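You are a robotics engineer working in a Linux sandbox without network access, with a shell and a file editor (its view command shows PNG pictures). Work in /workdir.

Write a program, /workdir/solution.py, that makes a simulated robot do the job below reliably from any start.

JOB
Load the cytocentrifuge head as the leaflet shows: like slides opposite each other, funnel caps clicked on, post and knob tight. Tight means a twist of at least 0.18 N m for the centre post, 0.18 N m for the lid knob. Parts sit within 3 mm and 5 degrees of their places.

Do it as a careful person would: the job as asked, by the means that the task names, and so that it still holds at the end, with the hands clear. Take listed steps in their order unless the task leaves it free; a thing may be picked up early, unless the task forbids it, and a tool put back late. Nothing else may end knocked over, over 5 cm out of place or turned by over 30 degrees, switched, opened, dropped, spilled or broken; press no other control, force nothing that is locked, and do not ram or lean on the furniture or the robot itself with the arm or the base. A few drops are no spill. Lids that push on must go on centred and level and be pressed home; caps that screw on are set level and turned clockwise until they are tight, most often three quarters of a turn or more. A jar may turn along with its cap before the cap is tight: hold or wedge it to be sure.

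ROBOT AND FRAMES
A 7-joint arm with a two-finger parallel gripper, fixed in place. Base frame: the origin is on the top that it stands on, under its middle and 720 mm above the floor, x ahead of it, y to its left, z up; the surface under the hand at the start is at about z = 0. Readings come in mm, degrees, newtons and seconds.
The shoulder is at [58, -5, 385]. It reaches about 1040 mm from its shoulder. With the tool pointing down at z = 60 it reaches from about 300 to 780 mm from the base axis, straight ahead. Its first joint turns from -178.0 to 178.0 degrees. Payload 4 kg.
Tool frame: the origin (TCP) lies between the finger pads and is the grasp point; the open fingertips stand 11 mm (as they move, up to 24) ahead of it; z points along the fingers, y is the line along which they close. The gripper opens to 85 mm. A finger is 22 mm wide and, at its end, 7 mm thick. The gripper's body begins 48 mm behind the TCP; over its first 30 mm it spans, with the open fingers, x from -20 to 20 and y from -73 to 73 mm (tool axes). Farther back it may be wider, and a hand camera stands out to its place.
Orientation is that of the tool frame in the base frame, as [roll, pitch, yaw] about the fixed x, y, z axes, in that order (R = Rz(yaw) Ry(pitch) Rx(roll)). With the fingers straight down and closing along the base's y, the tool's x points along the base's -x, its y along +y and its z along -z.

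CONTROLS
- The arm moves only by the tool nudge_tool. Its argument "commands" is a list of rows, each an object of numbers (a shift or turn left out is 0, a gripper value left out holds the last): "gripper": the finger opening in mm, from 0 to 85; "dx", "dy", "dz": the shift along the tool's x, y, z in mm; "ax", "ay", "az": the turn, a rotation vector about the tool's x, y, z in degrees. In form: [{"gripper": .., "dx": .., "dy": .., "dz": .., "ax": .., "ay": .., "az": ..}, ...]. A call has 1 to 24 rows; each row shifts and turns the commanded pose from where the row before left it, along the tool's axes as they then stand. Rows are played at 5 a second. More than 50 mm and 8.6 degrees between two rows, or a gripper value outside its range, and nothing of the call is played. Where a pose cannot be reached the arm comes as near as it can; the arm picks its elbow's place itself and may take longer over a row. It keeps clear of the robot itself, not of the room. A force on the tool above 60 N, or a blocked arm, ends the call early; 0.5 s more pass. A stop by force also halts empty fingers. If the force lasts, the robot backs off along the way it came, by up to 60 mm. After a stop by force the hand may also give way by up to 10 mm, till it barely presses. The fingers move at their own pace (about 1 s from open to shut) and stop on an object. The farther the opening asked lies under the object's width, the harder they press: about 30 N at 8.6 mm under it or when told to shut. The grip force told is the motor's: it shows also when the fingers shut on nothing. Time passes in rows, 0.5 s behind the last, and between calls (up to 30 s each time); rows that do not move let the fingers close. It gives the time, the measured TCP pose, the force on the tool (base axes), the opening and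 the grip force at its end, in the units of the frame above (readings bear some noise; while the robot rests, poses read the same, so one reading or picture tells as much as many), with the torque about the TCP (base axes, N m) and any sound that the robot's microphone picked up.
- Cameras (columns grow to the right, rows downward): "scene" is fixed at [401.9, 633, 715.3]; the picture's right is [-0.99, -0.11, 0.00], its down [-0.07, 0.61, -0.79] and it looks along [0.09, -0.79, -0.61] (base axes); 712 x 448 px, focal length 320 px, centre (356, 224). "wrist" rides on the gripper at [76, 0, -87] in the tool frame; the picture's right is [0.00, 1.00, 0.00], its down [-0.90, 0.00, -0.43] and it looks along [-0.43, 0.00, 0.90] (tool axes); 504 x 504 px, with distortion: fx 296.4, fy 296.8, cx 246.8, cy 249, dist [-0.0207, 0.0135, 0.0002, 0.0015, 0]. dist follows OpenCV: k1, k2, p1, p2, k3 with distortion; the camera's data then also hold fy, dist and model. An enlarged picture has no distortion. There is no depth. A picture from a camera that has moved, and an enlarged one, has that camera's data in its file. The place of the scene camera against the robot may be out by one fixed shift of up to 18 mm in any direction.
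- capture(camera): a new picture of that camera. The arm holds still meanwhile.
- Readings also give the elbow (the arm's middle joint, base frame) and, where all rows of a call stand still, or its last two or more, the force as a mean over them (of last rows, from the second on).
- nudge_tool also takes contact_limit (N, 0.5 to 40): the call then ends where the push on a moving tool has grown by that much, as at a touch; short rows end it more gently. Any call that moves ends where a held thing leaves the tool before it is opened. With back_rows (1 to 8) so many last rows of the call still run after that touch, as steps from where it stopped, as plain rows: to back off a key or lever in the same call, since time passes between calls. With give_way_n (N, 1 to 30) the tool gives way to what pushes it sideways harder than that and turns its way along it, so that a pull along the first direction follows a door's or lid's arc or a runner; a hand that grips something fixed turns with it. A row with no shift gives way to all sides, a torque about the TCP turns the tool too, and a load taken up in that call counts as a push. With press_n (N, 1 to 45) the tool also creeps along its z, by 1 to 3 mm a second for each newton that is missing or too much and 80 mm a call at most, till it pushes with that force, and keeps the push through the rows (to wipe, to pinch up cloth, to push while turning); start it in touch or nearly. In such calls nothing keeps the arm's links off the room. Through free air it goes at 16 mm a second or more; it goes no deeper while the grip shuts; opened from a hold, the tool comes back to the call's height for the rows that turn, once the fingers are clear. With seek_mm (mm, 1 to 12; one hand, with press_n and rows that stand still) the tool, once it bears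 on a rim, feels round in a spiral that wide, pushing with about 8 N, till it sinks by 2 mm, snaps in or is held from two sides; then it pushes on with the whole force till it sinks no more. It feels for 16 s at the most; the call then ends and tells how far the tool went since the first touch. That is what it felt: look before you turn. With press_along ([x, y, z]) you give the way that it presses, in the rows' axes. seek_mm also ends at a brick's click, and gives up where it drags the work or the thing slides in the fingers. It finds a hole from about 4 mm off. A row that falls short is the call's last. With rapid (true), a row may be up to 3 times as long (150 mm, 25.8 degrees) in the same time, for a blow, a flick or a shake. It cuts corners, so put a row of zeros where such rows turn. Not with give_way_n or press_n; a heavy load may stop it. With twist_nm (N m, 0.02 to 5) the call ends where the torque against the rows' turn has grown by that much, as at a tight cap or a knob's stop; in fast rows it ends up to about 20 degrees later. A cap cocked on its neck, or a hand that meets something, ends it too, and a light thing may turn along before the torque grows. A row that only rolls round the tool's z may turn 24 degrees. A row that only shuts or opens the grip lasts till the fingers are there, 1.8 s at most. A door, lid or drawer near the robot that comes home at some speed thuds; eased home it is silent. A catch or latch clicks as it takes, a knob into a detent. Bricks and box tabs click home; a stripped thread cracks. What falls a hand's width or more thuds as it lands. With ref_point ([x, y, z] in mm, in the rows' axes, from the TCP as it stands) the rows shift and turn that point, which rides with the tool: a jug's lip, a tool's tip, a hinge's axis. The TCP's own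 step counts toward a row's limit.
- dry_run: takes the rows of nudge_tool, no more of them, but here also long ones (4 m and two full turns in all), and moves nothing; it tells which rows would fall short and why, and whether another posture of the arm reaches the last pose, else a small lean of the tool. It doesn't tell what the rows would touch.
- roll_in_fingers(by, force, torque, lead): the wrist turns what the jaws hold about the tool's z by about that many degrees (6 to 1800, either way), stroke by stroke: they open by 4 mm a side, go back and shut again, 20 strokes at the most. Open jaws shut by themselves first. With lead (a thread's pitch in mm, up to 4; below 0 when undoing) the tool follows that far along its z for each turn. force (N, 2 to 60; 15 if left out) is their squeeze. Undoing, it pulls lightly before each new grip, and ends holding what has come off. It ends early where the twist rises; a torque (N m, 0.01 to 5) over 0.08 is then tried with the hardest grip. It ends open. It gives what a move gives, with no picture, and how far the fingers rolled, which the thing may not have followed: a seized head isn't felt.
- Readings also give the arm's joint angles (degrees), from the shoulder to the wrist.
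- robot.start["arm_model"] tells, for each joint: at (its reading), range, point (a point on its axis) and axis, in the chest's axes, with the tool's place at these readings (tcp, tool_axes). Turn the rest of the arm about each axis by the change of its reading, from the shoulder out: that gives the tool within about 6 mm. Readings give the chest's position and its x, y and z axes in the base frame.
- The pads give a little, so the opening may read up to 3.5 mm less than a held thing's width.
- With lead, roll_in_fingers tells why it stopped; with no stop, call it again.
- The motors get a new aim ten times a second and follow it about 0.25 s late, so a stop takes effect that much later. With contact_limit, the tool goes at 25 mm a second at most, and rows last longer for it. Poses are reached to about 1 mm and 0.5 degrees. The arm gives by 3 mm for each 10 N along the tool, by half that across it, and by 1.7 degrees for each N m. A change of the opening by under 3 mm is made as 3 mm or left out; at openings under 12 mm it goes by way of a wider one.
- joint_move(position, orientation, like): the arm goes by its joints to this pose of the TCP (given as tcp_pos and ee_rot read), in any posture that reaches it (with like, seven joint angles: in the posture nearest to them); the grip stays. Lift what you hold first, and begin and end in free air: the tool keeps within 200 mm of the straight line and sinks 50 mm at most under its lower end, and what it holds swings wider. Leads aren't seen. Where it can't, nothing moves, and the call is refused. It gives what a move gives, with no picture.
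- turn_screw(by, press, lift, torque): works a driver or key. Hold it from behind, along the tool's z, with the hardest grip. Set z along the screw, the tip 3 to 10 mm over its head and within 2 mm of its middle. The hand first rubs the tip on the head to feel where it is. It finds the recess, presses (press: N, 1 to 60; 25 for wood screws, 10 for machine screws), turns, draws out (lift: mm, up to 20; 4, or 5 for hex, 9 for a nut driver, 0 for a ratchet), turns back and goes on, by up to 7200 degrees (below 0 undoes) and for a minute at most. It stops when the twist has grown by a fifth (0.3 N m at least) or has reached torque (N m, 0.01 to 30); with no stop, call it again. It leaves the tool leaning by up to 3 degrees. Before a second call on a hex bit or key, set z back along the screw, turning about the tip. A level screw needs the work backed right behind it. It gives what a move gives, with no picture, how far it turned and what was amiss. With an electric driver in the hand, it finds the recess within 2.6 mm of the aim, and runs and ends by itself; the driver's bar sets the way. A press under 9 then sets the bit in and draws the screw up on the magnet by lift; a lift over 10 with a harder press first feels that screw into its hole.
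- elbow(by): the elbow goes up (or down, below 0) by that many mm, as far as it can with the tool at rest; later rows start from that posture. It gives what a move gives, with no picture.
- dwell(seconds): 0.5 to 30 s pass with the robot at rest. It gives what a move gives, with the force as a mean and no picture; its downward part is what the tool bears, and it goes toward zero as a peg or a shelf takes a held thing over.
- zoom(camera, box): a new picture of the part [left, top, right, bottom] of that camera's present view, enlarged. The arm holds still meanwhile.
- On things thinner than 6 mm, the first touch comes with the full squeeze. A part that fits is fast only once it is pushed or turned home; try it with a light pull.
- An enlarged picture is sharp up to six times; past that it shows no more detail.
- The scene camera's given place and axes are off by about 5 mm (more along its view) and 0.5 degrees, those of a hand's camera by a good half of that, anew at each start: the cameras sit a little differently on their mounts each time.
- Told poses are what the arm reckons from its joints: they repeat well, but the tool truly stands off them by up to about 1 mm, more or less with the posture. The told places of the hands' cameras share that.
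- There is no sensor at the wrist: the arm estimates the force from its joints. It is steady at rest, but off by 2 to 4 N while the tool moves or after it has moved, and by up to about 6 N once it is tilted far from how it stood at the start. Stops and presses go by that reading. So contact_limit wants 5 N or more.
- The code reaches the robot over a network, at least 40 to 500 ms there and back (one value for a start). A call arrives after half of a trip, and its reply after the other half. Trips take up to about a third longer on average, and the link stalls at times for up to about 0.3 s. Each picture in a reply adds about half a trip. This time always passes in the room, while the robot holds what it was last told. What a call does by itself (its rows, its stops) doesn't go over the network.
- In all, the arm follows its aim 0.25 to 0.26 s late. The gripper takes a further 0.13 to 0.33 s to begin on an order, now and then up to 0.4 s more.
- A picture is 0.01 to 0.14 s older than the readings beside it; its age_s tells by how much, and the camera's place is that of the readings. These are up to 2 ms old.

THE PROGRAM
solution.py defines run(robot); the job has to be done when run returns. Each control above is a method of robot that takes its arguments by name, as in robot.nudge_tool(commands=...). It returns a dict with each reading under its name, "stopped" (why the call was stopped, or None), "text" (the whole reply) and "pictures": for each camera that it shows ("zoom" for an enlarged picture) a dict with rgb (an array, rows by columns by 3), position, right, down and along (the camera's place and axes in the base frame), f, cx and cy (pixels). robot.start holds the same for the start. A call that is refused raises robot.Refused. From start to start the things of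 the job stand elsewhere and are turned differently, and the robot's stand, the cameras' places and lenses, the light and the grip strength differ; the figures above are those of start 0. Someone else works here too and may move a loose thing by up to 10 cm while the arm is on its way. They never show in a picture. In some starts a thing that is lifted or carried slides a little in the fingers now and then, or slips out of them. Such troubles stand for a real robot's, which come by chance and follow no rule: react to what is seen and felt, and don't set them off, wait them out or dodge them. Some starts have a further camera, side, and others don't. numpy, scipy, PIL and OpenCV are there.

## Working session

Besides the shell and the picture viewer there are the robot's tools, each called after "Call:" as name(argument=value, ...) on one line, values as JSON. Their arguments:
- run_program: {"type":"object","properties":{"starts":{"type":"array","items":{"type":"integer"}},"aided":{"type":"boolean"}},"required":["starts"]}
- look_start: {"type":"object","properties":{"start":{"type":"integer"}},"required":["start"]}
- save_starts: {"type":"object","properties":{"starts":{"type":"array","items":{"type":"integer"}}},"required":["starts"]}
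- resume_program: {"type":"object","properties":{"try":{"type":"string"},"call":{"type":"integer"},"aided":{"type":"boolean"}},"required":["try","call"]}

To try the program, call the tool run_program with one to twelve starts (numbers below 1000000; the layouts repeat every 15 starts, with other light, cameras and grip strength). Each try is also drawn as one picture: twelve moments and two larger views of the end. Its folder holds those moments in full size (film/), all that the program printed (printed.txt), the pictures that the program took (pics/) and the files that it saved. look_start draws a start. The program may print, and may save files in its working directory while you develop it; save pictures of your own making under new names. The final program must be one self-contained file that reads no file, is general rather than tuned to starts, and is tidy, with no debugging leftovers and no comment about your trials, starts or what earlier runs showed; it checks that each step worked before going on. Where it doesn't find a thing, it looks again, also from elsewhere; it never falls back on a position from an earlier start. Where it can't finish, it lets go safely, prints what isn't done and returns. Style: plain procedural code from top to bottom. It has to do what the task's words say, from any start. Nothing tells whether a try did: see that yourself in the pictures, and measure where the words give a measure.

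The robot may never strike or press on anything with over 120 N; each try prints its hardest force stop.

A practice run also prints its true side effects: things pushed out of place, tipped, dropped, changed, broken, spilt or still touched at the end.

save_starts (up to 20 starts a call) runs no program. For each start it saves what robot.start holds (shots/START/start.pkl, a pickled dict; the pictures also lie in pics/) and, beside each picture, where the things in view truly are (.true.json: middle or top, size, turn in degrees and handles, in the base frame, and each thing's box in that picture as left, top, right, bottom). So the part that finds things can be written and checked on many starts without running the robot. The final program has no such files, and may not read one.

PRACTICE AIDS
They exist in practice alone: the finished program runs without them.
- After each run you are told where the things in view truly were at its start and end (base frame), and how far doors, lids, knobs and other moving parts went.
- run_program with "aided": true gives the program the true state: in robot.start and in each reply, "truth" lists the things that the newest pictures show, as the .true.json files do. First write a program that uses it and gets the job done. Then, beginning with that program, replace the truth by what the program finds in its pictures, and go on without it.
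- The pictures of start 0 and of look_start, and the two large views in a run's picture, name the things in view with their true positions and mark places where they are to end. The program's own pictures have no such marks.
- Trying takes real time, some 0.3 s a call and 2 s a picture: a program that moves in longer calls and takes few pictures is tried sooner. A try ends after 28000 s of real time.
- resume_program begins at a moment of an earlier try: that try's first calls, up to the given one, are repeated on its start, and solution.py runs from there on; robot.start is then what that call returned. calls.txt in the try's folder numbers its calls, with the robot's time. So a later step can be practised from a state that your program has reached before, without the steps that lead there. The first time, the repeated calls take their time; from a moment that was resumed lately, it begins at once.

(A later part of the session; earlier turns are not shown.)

```bash
cd /workdir && cat src/d_motion.py src/e_finding.py src/f_planning.py
```

```text
# ---------------------------------------------------------------- moving the arm
# arm.tool is the measured pose of the tool and arm.aim the pose last commanded. While the fingers
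# hold a part, arm.part is that thing and arm.hold its pose in the tool frame.

SHOULDER = np.array([60.0, 0.0, 385.0])
WRIST_TO_TCP = 310.0
REACH = (256.0, 724.0)
MOST_SWING = 68.0
CLEAR_HEIGHT = 165.0
ROW_KEYS = ("dx", "dy", "dz", "ax", "ay", "az")
FINGERS_DOWN = np.diag([1.0, -1.0, -1.0])

arm = SimpleNamespace()


def hand(yaw, lean=0.0):
    """The tool pointing down with its camera towards yaw, the fingertips leaning towards that side."""
    return turn([0, 0, yaw]) @ FINGERS_DOWN @ turn([0, lean, 0])


def yaw_and_lean(tool):
    """Splits the tool's orientation into a yaw and a lean (a rotation vector in the tool's axes)."""
    axis = np.cross(-UP, tool[:3, 2])
    size = np.linalg.norm(axis)
    level = turn(-axis / max(size, 1e-9) * math.degrees(math.atan2(size, -tool[2, 2]))) @ tool[:3, :3]
    return yaw_of(level), rotvec(level.T @ tool[:3, :3])


def azimuth(frame):
    return bearing(frame[:3, 3] - SHOULDER)


def stretch(tool):
    return np.linalg.norm(tool[:3, 3] - WRIST_TO_TCP * tool[:3, 2] - SHOULDER)


def in_reach(tool):
    return REACH[0] <= stretch(tool) <= REACH[1]


def leaned_into_reach(tool, pivot=None):
    """Leans the tool about a point (its TCP if none is given) until the wrist is within the arm's reach."""
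    pivot = pose(tool[:3, 3] if pivot is None else pivot)
    axis = np.cross(heading(azimuth(pivot)), UP)
    for _ in range(100):
        if in_reach(tool):
            break
        tool = pivot @ pose(rot=turn(axis * (0.5 if stretch(tool) > REACH[1] else -0.5))) @ inverse(pivot) @ tool
    return tool


def note(reply):
    arm.tool = pose(reply["tcp_pos"], Rotation.from_euler("xyz", reply["ee_rot"], degrees=True).as_matrix())
    arm.swing, arm.roll = reply["joint angles"][2], reply["joint angles"][6]
    arm.force = np.array(reply["ft_force"])
    arm.opening = reply["opening"]
    arm.heard += str(reply.get("heard", ""))
    if arm.part is not None:
        arm.part.frame = arm.tool @ arm.hold
    return reply


def play(rows, **options):
    """Plays rows in as many calls as they need; tells why they stopped, if they did."""
    for first in range(0, len(rows), 24):
        stopped = note(arm.robot.nudge_tool(commands=rows[first:first + 24], **options))["stopped"]
        if stopped:
            arm.aim, arm.aim_known = arm.tool, False
        if arm.part is not None and arm.opening < arm.part.kind.width - 5.5:
            name, arm.part = arm.part.kind.name, None
            raise Trouble(f"the {name} has slipped out of the fingers")
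        if stopped:
            return stopped
    return None


def rows_through(poses, step):
    rows, last = [], arm.aim
    for goal in poses:
        shift, spin = goal[:3, 3] - last[:3, 3], rotvec(inverse(last) @ goal)
        count = max(1, math.ceil(max(np.linalg.norm(shift) / step, np.linalg.norm(spin) / 8.3)))
        for i in range(count):
            local = (last[:3, :3] @ turn(spin * i / count)).T @ shift
            rows.append(dict(zip(ROW_KEYS, (np.concatenate([local, spin]) / count).tolist())))
        last = goal
    return rows


def move(*poses, step=45, opening=None, **options):
    """Goes through poses in free air and comes to rest; tells why it stopped, if it did."""
    rows = rows_through(poses, step) + [{"dz": 0.0}] * 2
    if opening is not None:
        rows[0]["gripper"] = float(opening)
    stopped = play(rows, **options)
    if stopped:
        return stopped
    error = inverse(poses[-1]) @ arm.tool
    if np.linalg.norm(error[:3, 3]) > 5 or np.linalg.norm(rotvec(error)) > 3:
        arm.aim, arm.aim_known = arm.tool, False
        return "fell short"
    trust = 0.4 if arm.aim_known else 1.0
    arm.aim, arm.aim_known = poses[-1] @ pose(error[:3, 3] * trust, turn(rotvec(error) * trust)), True
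    return None


def set_fingers(opening):
    play([{"gripper": float(opening)}, {"dz": 0.0}, {"dz": 0.0}])


def row_length():
    return 45 if arm.part is None else 30


def route(goal, other_way):
    """Poses that lead up, across and down to a goal. The hand turns the way that its last joint allows."""
    (yaw0, lean0), (yaw1, lean1) = yaw_and_lean(arm.aim), yaw_and_lean(goal)
    roll0 = arm.roll + wrap(yaw0 - azimuth(arm.aim) - arm.roll)
    roll1 = wrap(yaw1 - azimuth(goal))
    if other_way:
        roll1 -= math.copysign(360, roll1)
    yaw0, yaw1 = azimuth(arm.aim) + roll0, azimuth(goal) + roll1
    below = 25 if arm.part is None else np.linalg.norm(arm.hold[:3, 3]) + 5
    start, end = arm.aim[:3, 3].copy(), goal[:3, 3].copy()
    start[2] = end[2] = max(start[2], end[2], CLEAR_HEIGHT + below)
    count = math.ceil(max(np.linalg.norm(end - start) / row_length(), (abs(yaw1 - yaw0) + np.linalg.norm(lean1 - lean0)) / 8, 1))
    return [leaned_into_reach(pose(start + (end - start) * u, hand(yaw0 + (yaw1 - yaw0) * u) @ turn(lean0 + (lean1 - lean0) * u)))
            for u in np.linspace(0, 1, count + 1)] + [goal]


def head_for(goal, opening=None):
    """Goes to a goal over the things and keeps the elbow up; tells why it did not get there, if so."""
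    stopped = None
    for _ in range(4):
        if abs(arm.swing) > MOST_SWING or "blocked" in str(stopped):
            note(arm.robot.elbow(by=200))
        stopped = move(*route(goal, stopped and abs(arm.roll) > 172), step=row_length(), opening=opening)
        if not stopped:
            break
    return stopped


def travel(goal, opening=None):
    stopped = head_for(goal, opening)
    if stopped:
        raise Trouble(f"the arm did not get to {goal[:3, 3].round()}: {stopped}")


# ---------------------------------------------------------------- the hand camera

def camera_pose(picture):
    axes = np.column_stack([picture["right"], picture["down"], picture["along"]])
    return pose(picture["position"], Rotation.from_matrix(axes).as_matrix())


def begin(robot):
    arm.robot, arm.part, arm.hold, arm.heard = robot, None, None, ""
    note(robot.start)
    arm.aim, arm.aim_known = arm.tool, True
    picture = robot.start["pictures"]["wrist"]
    arm.mount = inverse(arm.tool) @ camera_pose(picture)
    arm.mount_error = np.eye(4)
    arm.lens = SimpleNamespace(focal=picture["f"], centre=np.array([picture["cx"], picture["cy"]]),
                               size=np.array(picture["rgb"].shape[1::-1]))


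def enlarge(left, top, side):
    """A view of a square part of the hand camera's picture."""
    picture = arm.robot.zoom(camera="wrist", box=[left, top, left + side, top + side])["pictures"]["zoom"]
    told = camera_pose(picture)
    return SimpleNamespace(image=np.array(picture["rgb"], np.uint8), told=told, camera=told @ arm.mount_error,
                           focal=picture["f"], centre=np.array([picture["cx"], picture["cy"]]) - 0.5,
                           solids=moved_solids(hand_shape(arm.opening).solids, arm.tool), fields={})


def look(model, frame, margin):
    """A view that just holds a shape at a pose, with a margin round it."""
    points = points_of(model)
    whole = SimpleNamespace(camera=arm.tool @ arm.mount @ arm.mount_error, **vars(arm.lens))
    pixels = project(whole, apply(frame, points)).clip(0, whole.size)
    border = margin * whole.focal / np.linalg.norm(whole.camera[:3, 3] - apply(frame, np.mean(points, 0)))
    side = int(np.clip(np.ptp(pixels, axis=0).max() + 2 * border, whole.size.min() / 5, whole.size.min() - 8))
    left, top = ((pixels.min(0) + pixels.max(0) - side) / 2).clip(0, whole.size - side)
    return enlarge(int(left), int(top), side)


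def camera_over(point, yaw, distance, slant=0.0):
    """The tool pose that puts the camera at a distance over a point, slanting towards the side of yaw."""
    eye = point + distance * (UP * math.cos(math.radians(slant)) + heading(yaw) * math.sin(math.radians(slant)))
    return leaned_into_reach(pose(eye - hand(yaw) @ arm.mount[:3, 3], hand(yaw)), point)


SURVEYS = (((660, 22, (-32, 0, 32)), (430, 8, (48, 0, -48)), (330, -20, (-45, 5, 55))),
           ((400, -10, (70, 25, -22, -70)), (580, 12, (-50, -17, 17, 50)), (720, 28, (18, -18))))


def survey(round_):
    """Views of the whole work space from above; each round takes them from other places."""
    views = []
    side = int(0.62 * arm.lens.size.min())
    for radius, lean, bearings in SURVEYS[round_]:
        for towards in bearings:
            place = SHOULDER * (1, 1, 0) + radius * heading(towards) + 335 * UP
            head_for(leaned_into_reach(pose(place, hand(towards, lean))))
            views += [enlarge(left, 0, side) for left in (0, int(arm.lens.size[0]) - side)]
    return views


# ---------------------------------------------------------------- finding the things

TRAY_TOP = 4.0
MAP_STEP = 1.25
FARTHEST = 985.0


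def kind(name, model, count, period, level, hues=(), width=0, tip=0, entry=0, slack=2.0, holder=None, bulk=None):
    """What is known of one kind of part.

    period: the turn after which it looks the same again (0 if round); level: the height of its most
    telling edges; width and tip: how wide the fingers meet it and how high over its foot they end;
    entry: how high over its seat it first engages; slack: how high it may stand when it is let go;
    holder: what hides its foot on the tray; bulk: the room it takes, where the model does not tell."""
    points = points_of(model)
    return SimpleNamespace(name=name, model=model, count=count, period=period, level=level, hues=hues, width=width,
                           opening=width + 18, tip=tip, entry=entry, slack=slack, holder=holder, bulk=bulk or model,
                           resting=joined(model, shape(solids=holder.solids)) if holder else model,
                           points=points, height=points[:, 2].max(), radius=np.linalg.norm(points[:, :2], axis=1).max())


KINDS = {k.name: k for k in (
    kind("bowl", BOWL, 1, 90, 40.5, bulk=BOWL_WALL),
    kind("plate", PLATE, 1, 90, 18, (215,), 47.4, 9, 21),
    kind("post", POST, 1, 0, 69, (44,), 25.5, 43, 16, 7),
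    kind("clip", CLIP, 4, 360, 55, (), 34, 34, 12, holder=box((-20, 20), (-11, 11), (0, 7))),
    kind("slide", SLIDE, 4, 180, 76, (-12, 47), 26, 61, 52, 3, holder=box((-16, 16), (-5, 5), (0, 25))),
    kind("funnel", FUNNEL, 4, 360, 66, (), 22, 52.5, 46, 3, holder=box((-16, 16), (-5, 5), (0, 14))),
    kind("cap", CAP, 4, 0, 11.6, (134,), 28, 1.5, 9, 4),
    kind("lid", LID, 1, 0, 95, (), 38, 80, 32, 2.5, bulk=joined(LID, drum(0, 96, 77, 96))),
    kind("knob", KNOB, 1, 0, 21.7, (3,), 34, 8, 14, 8))}

world = SimpleNamespace()


def white_of(views):
    pixels = np.concatenate([view.image[::8, ::8].reshape(-1, 3) for view in views]) + 1.0
    return np.median(pixels / pixels.mean(1, keepdims=True), 0)


def hue_mask(image, hue):
    hsv = cv2.cvtColor(image / (255 * world.white).astype(np.float32), cv2.COLOR_RGB2HSV)
    return (np.abs(wrap(hsv[..., 0] - hue)) < 16) & (hsv[..., 1] > 0.25) & (hsv[..., 2] > 0.08)


def templates(of_kind):
    """The middle of the edges on the kind's level, and for each trial yaw a filter that answers to them."""
    above = SimpleNamespace(camera=pose((0, 0, 5000), FINGERS_DOWN), focal=5000, centre=np.full(2, 200.0),
                            image=np.zeros((400, 400)), solids=[])
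    pieces = outline(of_kind.model, np.eye(4), above, 2, 2)
    pieces = pieces[(np.abs(pieces[..., 2] - of_kind.level) < 4).all(1)] @ np.array([1, 1j, 0])
    middle = pieces.mean()
    half = int(np.abs(pieces - middle).max() / MAP_STEP) + 2
    filters = {}
    for yaw in range(0, 1 if of_kind.name in ("bowl", "funnel") else min(of_kind.period, 180) or 1, 15):
        turned = (pieces - middle) * np.exp(1j * math.radians(yaw)) / MAP_STEP
        at, along = turned.mean(1) + half * (1 + 1j), turned[:, 1] - turned[:, 0]
        kernel = np.zeros((2 * half + 1, 2 * half + 1), complex)
        np.add.at(kernel, (at.imag.round().astype(int), at.real.round().astype(int)), -(along / abs(along)) ** 2 / len(at))
        filters[yaw] = np.dstack([kernel.real, kernel.imag]).astype(np.float32)
    return np.array([middle.real, middle.imag, of_kind.level]), filters


def sightings(of_kind, filters, view, level):
    """Places where a view, laid flat on the kind's level, shows its edges and colour: (score, place, yaw)."""
    height, width = view.image.shape[:2]
    corners = unproject(view, [(0, 0), (width, 0), (0, height), (width, height)], level)
    low = np.max([corners.min(0)[:2], view.camera[:2, 3] - 450, (-100, -750)], 0)
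    high = np.min([corners.max(0)[:2], view.camera[:2, 3] + 450, (1100, 750)], 0)
    if (high - low).min() < 30:
        return []
    grid = np.dstack(np.meshgrid(np.arange(low[0], high[0], MAP_STEP), np.arange(low[1], high[1], MAP_STEP), level))
    pixels = project(view, grid).astype(np.float32)
    flat = SimpleNamespace(image=cv2.remap(view.image, pixels, None, cv2.INTER_LINEAR, borderMode=cv2.BORDER_REFLECT), fields={})
    shown = inside(view, pixels, 2)
    field = edge_field(flat, 1).astype(np.float32) * shown[..., None]
    if of_kind.hues:
        coloured = sum(hue_mask(flat.image, hue) for hue in of_kind.hues) * shown
        shown = cv2.blur(coloured.astype(np.float32), (17, 17) if of_kind.name != "slide" else (5, 5)) > 0.2
    if not shown.any():
        return []
    half = len(filters[0]) // 2
    field = np.pad(field, ((half, half), (half, half), (0, 0)))
    answers = np.array([cv2.matchTemplate(field, kernel, cv2.TM_CCORR) for kernel in filters.values()])
    score = answers.max(0) * shown
    peaks = np.argwhere((score == cv2.dilate(score, np.ones((15, 15)))) & (score > 0.12))
    return [(score[r, c], grid[r, c], list(filters)[answers[:, r, c].argmax()]) for r, c in peaks]


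def best_views(views, point, count):
    """The views that look most steeply down on a point, each from another place."""
    chosen = []
    for view in sorted(views, key=lambda view: np.linalg.norm(view.camera[:2, 3] - point[:2])):
        if (len(chosen) < count and all(apart(view.camera, other.camera) > 10 for other in chosen)
                and inside(view, project(view, point), 14)):
            chosen.append(view)
    return chosen


def overlaps(frame, things):
    return any(apart(frame, thing.frame) < max(24, thing.kind.radius) for thing in things)


def colour_shares(of_kind, rots, places, views):
    """For each of the kind's hues and each trial pose: the share of spots just under its level that show it."""
    spots = np.array([(x * of_kind.width, 0, of_kind.level - z) for x in (-0.4, -0.2, 0, 0.2, 0.4) for z in (2, 6, 10)])
    points = np.einsum("nij,pj->npi", rots, spots) + places[:, None]
    colours = np.hstack([cv2.remap(view.image, project(view, points).astype(np.float32), None, cv2.INTER_LINEAR)
                         for view in views])
    return np.array([hue_mask(colours, hue).mean(1) for hue in of_kind.hues])


def rough_fit(of_kind, guess, views):
    """The pose within a few mm of a guess that the views bear out best, and its score."""
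    steps = np.array([(x, y, 0, 0, 0, a) for x in range(-8, 9, 2) for y in range(-8, 9, 2) for a in (-6, 0, 6)])
    rots, places = varied(guess, steps, np.zeros(3))
    outlines = [outline(of_kind.resting, guess, view, 12, 2) for view in views]
    score = sum(agreement(view, pieces, rots, places, 1) for view, pieces in zip(views, outlines))
    score = score / (10 + sum(map(len, outlines)))
    if of_kind.hues:
        score = score + colour_shares(of_kind, rots, places, views).max(0) / 2
    return score.max(), pose(places[score.argmax()], rots[score.argmax()])


def candidates(of_kind, views, taken, foot):
    """Rough poses where a thing of a kind may stand, the likeliest first, each with the views that show it."""
    middle, filters = templates(of_kind)
    seen = [s for view in views for s in sightings(of_kind, filters, view, foot + of_kind.level)]
    tried, guesses = [], []
    for _, place, yaw in sorted(seen, key=lambda s: -s[0]):
        yaws = {"bowl": (-30, 0, 30), "funnel": range(0, 360, 20), "clip": (yaw, yaw + 180)}.get(of_kind.name, (yaw,))
        if len(guesses) * len(yaws) > 400:
            break
        if apart(pose(place), pose(SHOULDER)) > FARTHEST or overlaps(pose(place), taken) or any(
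                np.linalg.norm(place - other) < 7 and abs(wrap(yaw - turned, 180)) < 8 for other, turned in tried):
            continue
        tried.append((place, yaw))
        near = best_views(views, place, 3)
        if near:
            trials = [rough_fit(of_kind, upright(place, trial) @ pose(-middle), near) for trial in yaws]
            guesses.append((*max(trials, key=lambda trial: trial[0]), near))
    return [(guess, middle, near) for _, guess, near in sorted(guesses, key=lambda g: -g[0])]


def detect(of_kind, views, count, taken=(), foot=TRAY_TOP):
    """What the views show of standing things of a kind, the likeliest first, away from the things taken.

    A find is sure if two views bear it out well. The search ends at so many sure ones."""
    found, tries = [], 0
    for guess, middle, near in candidates(of_kind, views, taken, foot):
        if tries >= 3 * count + 6 or sum(thing.sure for thing in found) >= count:
            break
        if overlaps(guess, [thing for thing in found if thing.share > 0.7]):
            continue
        tries += 1
        frame, share = fit(of_kind.resting, guess, near, (3, 3, 0, 0, 0, 15 * bool(of_kind.period)), middle)
        hue = None
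        if of_kind.hues:
            colours = colour_shares(of_kind, frame[None, :3, :3], frame[None, :3, 3], near)[:, 0]
            share, hue = (share + colours.max()) / 2, of_kind.hues[colours.argmax()]
        share *= 1 if len(near) > 1 else 0.85
        if share > 0.42:
            found.append(SimpleNamespace(kind=of_kind, frame=frame, home=frame, share=share, sure=share > 0.86,
                                         hue=hue, placed=False))
    found.sort(key=lambda thing: -thing.share)
    return [thing for i, thing in enumerate(found) if not overlaps(thing.frame, found[:i])]


# ---------------------------------------------------------------- choosing a grasp

HOVER = 40.0
# The jaws must meet flat faces. The funnel's cup has eight; gripped between them it twists and binds in its holder.
TWISTS = {"clip": (90, -90), "slide": (90, -90), "funnel": range(-180, 180, 45)}


def grasp_pose(thing, twist, lean, rise):
    """The tool on a thing: turned from its x axis by twist, leaning, the lowest fingertip corner at the kind's height."""
    k = thing.kind
    rot = hand(yaw_of(thing.frame) + twist, lean)
    corner = apply(thing.frame, (0, CUP_Y if k.name == "funnel" else 0, k.tip + rise))
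    aside = 11 * np.clip(lean / 30, -1, 1) if k.name == "funnel" else 0
    lift = (11 - abs(aside)) * abs(math.sin(math.radians(lean)))
    return pose(corner + lift * UP + rot @ (aside, 0, -fingertip(k.width)), rot)


def backed_off(tool, distance):
    return tool @ pose((0, 0, -distance))


def look_pose(thing, grasp):
    return leaned_into_reach(backed_off(grasp, max(55, thing.kind.height - thing.kind.tip + 30)))


def distance_to(points, solids):
    return min((points @ planes[:, :3].T + planes[:, 3]).max(1).min() for planes in solids)


def obstacles_near(frame, but):
    """Edge points and solids of all that the hand could meet near a pose."""
    shapes = [(t.kind.bulk, t.frame) for t in world.things
              if t is not but and apart(t.frame, frame) < 240] + [(PEDESTAL, np.eye(4))]
    return SimpleNamespace(points=np.concatenate([apply(at, points_of(model)) for model, at in shapes]),
                           solids=[planes for model, at in shapes for planes in moved_solids(model.solids, at)])


def hand_at(opening):
    model = joined(hand_shape(opening), CAMERA_HOUSING)
    return SimpleNamespace(points=points_of(model), solids=model.solids)


def clearance(tool, the_hand, obstacles):
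    return min(distance_to(apply(tool, the_hand.points), obstacles.solids),
               distance_to(apply(inverse(tool), obstacles.points), the_hand.solids))


def roll_of(tool):
    return abs(wrap(yaw_and_lean(tool)[0] - azimuth(tool)))


def grasps(thing):
    """The grasps (twist, lean, rise) that reach a thing without touching anything, the best first."""
    k = thing.kind
    others = obstacles_near(thing.frame, thing)
    itself = SimpleNamespace(points=apply(thing.frame, k.points), solids=moved_solids(k.model.solids, thing.frame))
    wide, narrow = hand_at(k.opening), hand_at(k.width + 5)
    options = []
    for twist in TWISTS.get(k.name, range(-180, 180, 15)):
        for lean in range(-54, 55, 2):
            tool = grasp_pose(thing, twist, lean, 0)
            if in_reach(tool) and in_reach(shifted(tool, 35 * UP)):
                askew = abs(wrap(twist - 90, 180)) / 4 + 12 * (twist < 0) if k.name == "funnel" else 0
                options.append((abs(lean) + askew + roll_of(tool) / 60 + 20 * (roll_of(tool) > 165), twist, lean))
    for _, twist, lean in sorted(options):
        for rise in (0, 3):
            tool = grasp_pose(thing, twist, lean, rise)
            if (clearance(tool, narrow, itself) > 1.2 and clearance(tool, wide, others) > 2.5
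                    and clearance(look_pose(thing, tool), wide, others) > 8):
                yield twist, lean, rise
                break


def release_opening(of_kind):
    return of_kind.width + 9


def best_place(thing, hold, places, obstacles):
    """Of some places (host, seat in its frame), the one that the hand can best bring a thing to with this hold."""
    the_hand = hand_at(release_opening(thing.kind))
    rated = []
    for rank, (host, seat) in enumerate(places):
        tool = host.frame @ seat @ inverse(hold)
        if in_reach(tool) and in_reach(shifted(tool, (thing.kind.entry + HOVER) * UP)):
            room = clearance(tool, the_hand, obstacles)
            if room > 2:
                rated.append((roll_of(tool) / 90 + 4 * (roll_of(tool) > 165) - min(room, 10), rank))
    return places[min(rated)[1]] if rated else None


def plan(thing, places):
    """A grasp and one of the places that go together, or None."""
    obstacles = obstacles_near(places[0][0].frame, thing)
    for grasp in grasps(thing):
        place = best_place(thing, inverse(grasp_pose(thing, *grasp)) @ thing.frame, places, obstacles)
        if place:
            return grasp, place
    return None
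```

```bash
cd /workdir && cat src/g_handling.py src/h_job.py src/i_run.py
```

```text
# ---------------------------------------------------------------- keeping track of the things

SEEN = 0.56


def things_of(name, placed):
    """The placed or the loose things of a kind, the nearest to the robot first."""
    return sorted((t for t in world.things if t.kind.name == name and t.placed == placed),
                  key=lambda t: apart(t.frame, pose(SHOULDER)))


def head_anchor():
    """The thing that best shows where the head stands."""
    return (things_of("plate", True) or [world.bowl])[0]


def relocate(thing, frame):
    """Gives a thing its new pose. What is built into the head goes along with it."""
    if thing is head_anchor():
        change = frame @ inverse(thing.frame)
        for other in world.things:
            if other.placed and other is not thing:
                other.frame = change @ other.frame
    thing.frame = frame


def measure(thing, views, span, model=None, pivot=None):
    """Fits a thing near its last pose, with its neighbours in the way: the pose and the share of edges seen."""
    solids = [planes for other in world.things if other is not thing and apart(other.frame, thing.frame) < 180
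              for planes in moved_solids(other.kind.model.solids, other.frame)]
    views = [SimpleNamespace(**{**vars(view), "solids": view.solids + solids}) for view in views]
    span = np.array(span, float) * (1, 1, 1, 1, 1, bool(thing.kind.period))
    return fit(model or thing.kind.model, thing.frame, views, span, (0, 0, thing.kind.height / 2) if pivot is None else pivot)


def grip_point(of_kind):
    return np.array([0, CUP_Y * (of_kind.name == "funnel"), of_kind.tip + 5])


def measure_loose(thing):
    """Measures a loose thing in a new view, also as if it were turned otherwise; tells whether it is there."""
    k, before = thing.kind, thing.frame
    view, pivot = look(k.model, before, 12), grip_point(k) * (1, 1, 0)
    fits = []
    for yaw in {"clip": (0, 180), "funnel": (0, -20, 20)}.get(k.name, (0,)):
        thing.frame = changed(before, (0, 0, 0, 0, 0, yaw), pivot)
        fits.append(measure(thing, [view], (8, 8, 0, 2 * (k.name == "slide"), 0, 14), k.resting, pivot))
    frame, share = max(fits, key=lambda result: result[1])
    thing.frame = frame if share > SEEN else before
    return share > SEEN


def confirmed(thing):
    """Checks a doubtful find in enlarged views from high above, before the hand goes down to it."""
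    for side in (0, 70):
        head_for(camera_over(apply(thing.frame, 30 * UP), azimuth(thing.frame) + side, 400, 12))
        if measure_loose(thing):
            thing.frame = upright(thing.frame[:3, 3], yaw_of(thing.frame))
            return True
    return False


def views_around(frame):
    """Wide views of a place from three sides, one after the other."""
    for side in (0, 90, -90):
        head_for(camera_over(frame[:3, 3] * (1, 1, 0), azimuth(frame) + side, 430, 8))
        yield [look(shape(rings=[(0, 0, 30, 170)]), upright(frame[:3, 3] * (1, 1, 0)), 0)]


def find_head():
    """Looks for the head when it is not where it was: first around that place, then everywhere."""
    anchor, views = head_anchor(), []
    for more in itertools.chain(views_around(anchor.frame), (survey(n) for n in (0, 1))):
        views += more
        found = detect(anchor.kind, views, 1, foot=anchor.frame[2, 3])
        if found and found[0].share > (0.7 if len(views) < 3 else 0.55):
            turned = wrap(yaw_of(found[0].frame) - yaw_of(anchor.frame), anchor.kind.period)
            return relocate(anchor, upright(found[0].frame[:3, 3], yaw_of(anchor.frame) + turned))
    raise Trouble("the bowl is not to be found")


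def head_stands_still():
    """Checks from above that the head stands where it stood, and looks for it if not."""
    anchor = head_anchor()
    if measure(anchor, [look(anchor.kind.model, anchor.frame, 5)], (3, 3, 1, 0, 0, 3))[1] > SEEN:
        return True
    find_head()
    return False


def calibrate():
    """Measures the bowl's hub from four sides, which also shows how the camera truly sits on the hand."""
    bowl, sights = world.bowl, []
    for side, distance, slant in ((0, 300, 15), (-130, 170, 25), (-45, 170, 5), (45, 170, 30), (130, 170, 15)):
        head_for(camera_over(apply(bowl.frame, 30 * UP), azimuth(bowl.frame) + side, distance, slant))
        model = HUB if sights else BOWL
        view = look(model, bowl.frame, 14)
        frame, share = measure(bowl, [view], (9, 9, 4, 0, 0, 5 if sights else 45), model)
        if share < SEEN:
            return False
        if not sights:
            bowl.frame = upright(frame[:3, 3] * (1, 1, 0), yaw_of(frame))
        sights.append(matches(model, frame, view, 3))
    error, frame = mount_error_from(sights, bowl.frame)
    if max(np.median(np.abs(misses(m, frame, m.view))) for m in sights) > 3:
        return False
    arm.mount_error, bowl.frame = error, frame
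    return True


def take_stock(views, round_):
    """Finds all the loose things anew in the views of one survey, and takes the other survey if any is missing."""
    world.things = [thing for thing in world.things if thing.placed]
    for last in (False, True):
        for name in ("plate", "post", "knob", "cap", "lid", "funnel", "slide", "clip"):
            missing = KINDS[name].count - sum(thing.kind.name == name for thing in world.things)
            for thing in detect(KINDS[name], views, missing, world.things)[:missing + 3] if missing else ():
                if missing and (thing.sure or confirmed(thing)) and not overlaps(thing.frame, world.things):
                    world.things.append(thing)
                    missing -= 1
        if last or len(world.things) == sum(k.count for k in KINDS.values()):
            return
        views = views + survey(1 - round_)


def find_things():
    views = survey(0)
    world.white = white_of(views)
    world.things = detect(KINDS["bowl"], views, 1, foot=0)[:1]
    if not world.things or world.things[0].share < 0.65:
        world.things = detect(KINDS["bowl"], views + survey(1), 1, foot=0)[:1]
    if not world.things:
        raise Trouble("the bowl is not to be found")
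    world.bowl = world.things[0]
    world.bowl.placed = True
    for _ in range(4):
        if calibrate():
            for view in views:
                view.camera = view.told @ arm.mount_error
            return take_stock(views, 0)
        find_head()
    raise Trouble("the bowl's hub could not be measured")


# ---------------------------------------------------------------- taking and placing a part

def let_go():
    """Opens the fingers and draws them back clear of the thing that they held."""
    thing, arm.part = arm.part, None
    set_fingers(release_opening(thing.kind))
    move(look_pose(thing, arm.tool))


def inspect(thing, grasp):
    """Measures a thing from just behind a grasp; tells whether it is turned about as the grasp supposes."""
    k, before = thing.kind, thing.frame
    travel(look_pose(thing, grasp_pose(thing, *grasp)), opening=k.opening)
    if thing.placed:
        frame, share = measure(thing, [look(k.model, before, 12)], (4, 4, 5, 0, 0, 5))
        thing.frame = frame if share > SEEN else before
    if not (share > SEEN if thing.placed else measure_loose(thing)):
        raise Trouble(f"the {k.name} is not where it was")
    return abs(wrap(yaw_of(thing.frame) - yaw_of(before))) < 12


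def grip(thing, grasp):
    """Closes the fingers on a thing that has just been inspected."""
    k = thing.kind
    tool = grasp_pose(thing, *grasp)
    if move(look_pose(thing, tool), tool, contact_limit=12):
        move(look_pose(thing, tool))
        raise Trouble(f"the fingers met something on their way to the {k.name}")
    set_fingers(0)
    arm.part, arm.hold = thing, inverse(arm.tool) @ thing.frame
    if abs(arm.opening - k.width + 1) > 4:
        let_go()
        raise Trouble(f"the fingers did not close on the {k.name}")


def take(thing, grasp):
    """Grips a thing and lifts it. If it does not come freely, it is put down again."""
    grip(thing, grasp)
    way = UP if thing.placed or thing.kind.holder else -arm.aim[:3, 2]
    thing.home, thing.placed = thing.home if thing.placed else thing.frame, False
    if move(shifted(arm.aim, 14 * way), step=7):
        move(shifted(arm.aim, -14 * way), step=2, contact_limit=9)
        let_go()
        raise Trouble(f"the {thing.kind.name} sticks where it stands")
    move(shifted(arm.aim, 21 * way), step=12)


def measure_hold(view):
    """Measures how the held part sits in the fingers. It counts as tipped only if that fits clearly better."""
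    thing = arm.part
    frame, share = measure(thing, [view], (4, 4, 9, 0, 0, 5), pivot=grip_point(thing.kind))
    if share < 0.8:
        tipped, tipped_share = measure(thing, [view], (4, 4, 9, 10, 10, 5), pivot=grip_point(thing.kind))
        if tipped_share > share + 0.12:
            frame, share = tipped, tipped_share
    if share < SEEN:
        raise Trouble(f"the {thing.kind.name} does not sit in the fingers as it should")
    thing.frame, arm.hold = frame, inverse(arm.tool) @ frame


def tool_for(seat, rise):
    """The tool pose that holds the part so high over a seat."""
    return shifted(seat, rise * UP) @ inverse(arm.hold)


def hover_over(seat, entry):
    """Holds the part over a seat, measures its hold, and gives a view of both."""
    travel(tool_for(seat, entry + HOVER))
    mouth = shape(rings=[(0, 0, z, 22) for z in (entry - 25, entry)])
    view = look(joined(moved(arm.part.kind.model, pose((entry + HOVER) * UP)), mouth), seat, 5)
    measure_hold(view)
    return view


def lower(seat, entry):
    """Lowers the held part to a touch, slowly where it enters and where it lands; tells how high it stands."""
    goal = tool_for(seat, entry + 4)
    for _ in range(3):
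        if move(goal) or apart(arm.tool, goal) < 0.55:
            break
    rises = [entry + 4.0]
    while rises[-1] > -7:
        rises.append(rises[-1] - (5 if 7 < rises[-1] < entry - 6 else 1.4))
    move(*[shifted(arm.aim, (rise - rises[0]) * UP) for rise in rises[1:]], contact_limit=9)
    return arm.part.frame[2, 3] - seat[2, 3]


def set_down(frame):
    """Stands the held part on a free spot or in an empty holder."""
    thing = arm.part
    entry = points_of(thing.kind.holder)[:, 2].max() if thing.kind.holder else 0
    for _ in range(3):
        hover_over(frame, entry)
        if lower(frame, entry) < 3:
            let_go()
            thing.frame = frame
            return
        move(tool_for(frame, entry + HOVER), step=12)
    raise Trouble(f"the {thing.kind.name} cannot be set down")


def put_back():
    """Frees the hand: what it holds goes back to where it stood, by sight or else by touch."""
    try:
        if arm.part is not None:
            set_down(arm.part.home)
    except Trouble as trouble:
        print(trouble)
        if arm.part is not None:
            travel(tool_for(arm.part.home, 70))
            move(tool_for(arm.part.home, -8), step=3, contact_limit=9)
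            let_go()


def insert(host, seat):
    """Brings the held part into a seat, which is given in the frame of its host."""
    k = arm.part.kind
    for _ in range(5):
        above = tool_for(host.frame @ seat, CLEAR_HEIGHT - (host.frame @ seat)[2, 3])
        travel(leaned_into_reach(above @ pose((-125, 0, 0)) if host is world.bowl else above))
        if not head_stands_still():
            continue
        view = hover_over(host.frame @ seat, k.entry)
        if host is not world.bowl:
            frame, share = measure(host, [view], (2.5, 2.5, 0, 0, 0, 2))
            if share < SEEN:
                continue
            relocate(host, frame)
        if -3.5 < lower(host.frame @ seat, k.entry) < k.slack:
            return
        move(tool_for(host.frame @ seat, k.entry + HOVER), step=12)
    raise Trouble(f"the {k.name} does not go into its seat")


def stands_in(thing, seat, slack):
    """Looks, from other sides too if need be, whether a thing that has been let go stands in its seat."""
    for side in (None, 90, -90):
        thing.frame = upright(thing.frame[:3, 3], yaw_of(thing.frame))
        if side:
            head_for(camera_over(apply(thing.frame, thing.kind.height * UP), azimuth(thing.frame) + side, 200, 15))
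        frame, share = measure(thing, [look(thing.kind.model, thing.frame, 8)], (5, 5, 3, 0, 0, 5))
        if share > SEEN:
            thing.frame = frame
            turned = abs(wrap(yaw_of(frame) - yaw_of(seat))) if thing.kind.period else 0
            if apart(frame, seat) < 2.8 and frame[2, 3] - seat[2, 3] < slack + 1 and turned < 5:
                thing.frame = seat
                return True
    return False


# ---------------------------------------------------------------- the steps of the job

TIGHT_TORQUE = 0.33
THREAD_LEAD = 1.25
MOST_PUSH = 46.0
EASY_LEAN = 26


def all_round(host, place):
    return [(host, upright(place, yaw)) for yaw in range(0, 360, 15)]


def bring_nearer(thing):
    """Moves a part that cannot be fitted from where it stands to a place where another of its kind stood."""
    homes = [other.home for other in things_of(thing.kind.name, True)]
    for home in sorted(homes, key=lambda home: apart(home, pose(SHOULDER))):
        choice = plan(thing, [(SimpleNamespace(frame=home), np.eye(4))])
        if choice and apart(home, thing.frame) > 30:
            if inspect(thing, choice[0]):
                take(thing, choice[0])
                set_down(home)
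            return
    raise Trouble(f"there is no way to take the {thing.kind.name}")


def next_part(name, hue, places):
    """The farthest loose part of a kind that can go straight to one of the places, and the plan for it.

    The hand leans steeply for that only if there is no other way."""
    loose = [thing for thing in things_of(name, False) if hue in (None, thing.hue)]
    if not loose:
        raise Trouble(f"a {name} is not to be found")
    for thing in loose[::-1]:
        if name == "slide" and thing.frame[:3, 1] @ places[0][0].home[:3, 1] < 0:
            thing.frame = thing.frame @ upright((0, 0, 0), 180)
        if name == "plate":
            quarters = round((yaw_of(thing.frame) - yaw_of(world.bowl.frame)) / 90)
            thing.frame = thing.frame @ upright((0, 0, 0), -90 * quarters)
        choice = plan(thing, places)
        if choice and (abs(choice[0][1]) <= EASY_LEAN or thing is loose[0] and not things_of(name, True)):
            return thing, choice
    return loose[0], None


def install(name, places, hue=None):
    """Puts a part of a kind into one of some places (host, seat in its frame); tells which part and place."""
    misplaced = None
    for attempt in range(9):
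        try:
            thing, choice = (misplaced, plan(misplaced, places)) if misplaced else next_part(name, hue, places)
            if choice is None:
                bring_nearer(thing)
                continue
            grasp, place = choice
            if not inspect(thing, grasp):
                continue
            take(thing, grasp)
            insert(*place)
            let_go()
            thing.placed = True
            if stands_in(thing, place[0].frame @ place[1], thing.kind.slack):
                return thing, place
            print(f"the {name} does not stand in its seat")
            misplaced = thing
        except Trouble as trouble:
            print(trouble)
            put_back()
            if misplaced:
                misplaced.placed, misplaced = False, None
            take_stock(survey(attempt % 2), attempt % 2)
    raise Trouble(f"a {name} could not be put in")


def tighten(thing):
    """Screws down a post or knob that stands on its stud."""
    seat = inverse(head_anchor().frame) @ thing.frame
    for _ in range(4):
        try:
            grasp = next((g for g in grasps(thing) if g[1] == 0), None)
            if grasp is None:
                raise Trouble(f"the hand cannot stand upright over the {thing.kind.name}")
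            inspect(thing, grasp)
            grip(thing, grasp)
        except Trouble as trouble:
            print(trouble)
            find_head()
            continue
        for _ in range(4):
            stopped = note(arm.robot.roll_in_fingers(by=1800, force=30, torque=TIGHT_TORQUE, lead=THREAD_LEAD))["stopped"]
            if stopped:
                break
        arm.aim, arm.aim_known = arm.tool, False
        let_go()
        if stands_in(thing, head_anchor().frame @ seat, 1.5) and "torque asked" in str(stopped):
            return
    raise Trouble(f"the {thing.kind.name} did not get tight")


def click_on(cap):
    """Presses a cap with the shut fingertips until it snaps. The hand keeps the funnel from leaning away."""
    tool = pose(apply(cap.frame, (0, 0, cap.kind.height + 1.5 + fingertip(0))), hand(yaw_and_lean(arm.tool)[0]))
    for _ in range(3):
        if "snap" in arm.heard:
            break
        move(shifted(tool, 45 * UP), shifted(tool, 6 * UP), opening=0)
        move(shifted(tool, -6 * UP), step=1.5, contact_limit=6)
        start = arm.tool
        for _ in range(14):
            if "snap" in arm.heard or arm.force[2] > MOST_PUSH:
                break
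            goal = shifted(arm.aim, (start - arm.tool)[:3, 3] * (0.9, 0.9, 0) - 3 * UP)
            rows, arm.aim = rows_through([goal], 45) + [{"dz": 0.0}], goal
            if play(rows):
                break
        move(start, shifted(start, 45 * UP), step=15)
    if "snap" not in arm.heard or not stands_in(cap, cap.frame, 1.5):
        raise Trouble("a cap did not click on")


def fill(name, places):
    """Puts a part of a kind into each of the places."""
    while places:
        filled = install(name, places)[1]
        places = [place for place in places if place is not filled]


def fit_plate():
    install("plate", [(world.bowl, pose((0, 0, 12)))])


def fit_post():
    tighten(install("post", all_round(head_anchor(), (0, 0, 24.5)))[0])


def fit_clips():
    fill("clip", [(head_anchor(), seat) for seat in POCKETS])


def fit_slides():
    plate = inverse(head_anchor().frame)
    clips = sorted(things_of("clip", True), key=lambda clip: bearing(apply(plate, clip.frame[:3, 3]) + (0, 9, 0)))
    for first, hue in enumerate(KINDS["slide"].hues):
        for clip in clips[first::2]:
            install("slide", [(clip, pose((0, 4, 6)))], hue)


def fit_funnels():
    fill("funnel", [(clip, pose((0, -1.5, 6))) for clip in things_of("clip", True)])


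def fit_caps():
    for funnel in things_of("funnel", True):
        arm.heard = ""
        click_on(install("cap", all_round(funnel, (0, CUP_Y, 57.5)))[0])


def fit_lid():
    install("lid", all_round(things_of("post", True)[0], (0, 0, -4.3)))


def fit_knob():
    tighten(install("knob", all_round(things_of("post", True)[0], (0, 0, 91)))[0])


STEPS = (("plate", fit_plate), ("post", fit_post), ("clips", fit_clips), ("slides", fit_slides),
         ("funnels", fit_funnels), ("caps", fit_caps), ("lid", fit_lid), ("knob", fit_knob))


def run(robot):
    begin(robot)
    left = [name for name, _ in STEPS]
    try:
        find_things()
        for name, step in STEPS:
            step()
            left.remove(name)
    except (Trouble, robot.Refused) as trouble:
        print(trouble)
    try:
        put_back()
        move(leaned_into_reach(shifted(arm.aim, max(0, 300 - arm.aim[2, 3]) * UP)))
    except (Trouble, robot.Refused) as trouble:
        print(trouble)
    print("not done: " + ", ".join(left) if left else "the head is loaded")
```

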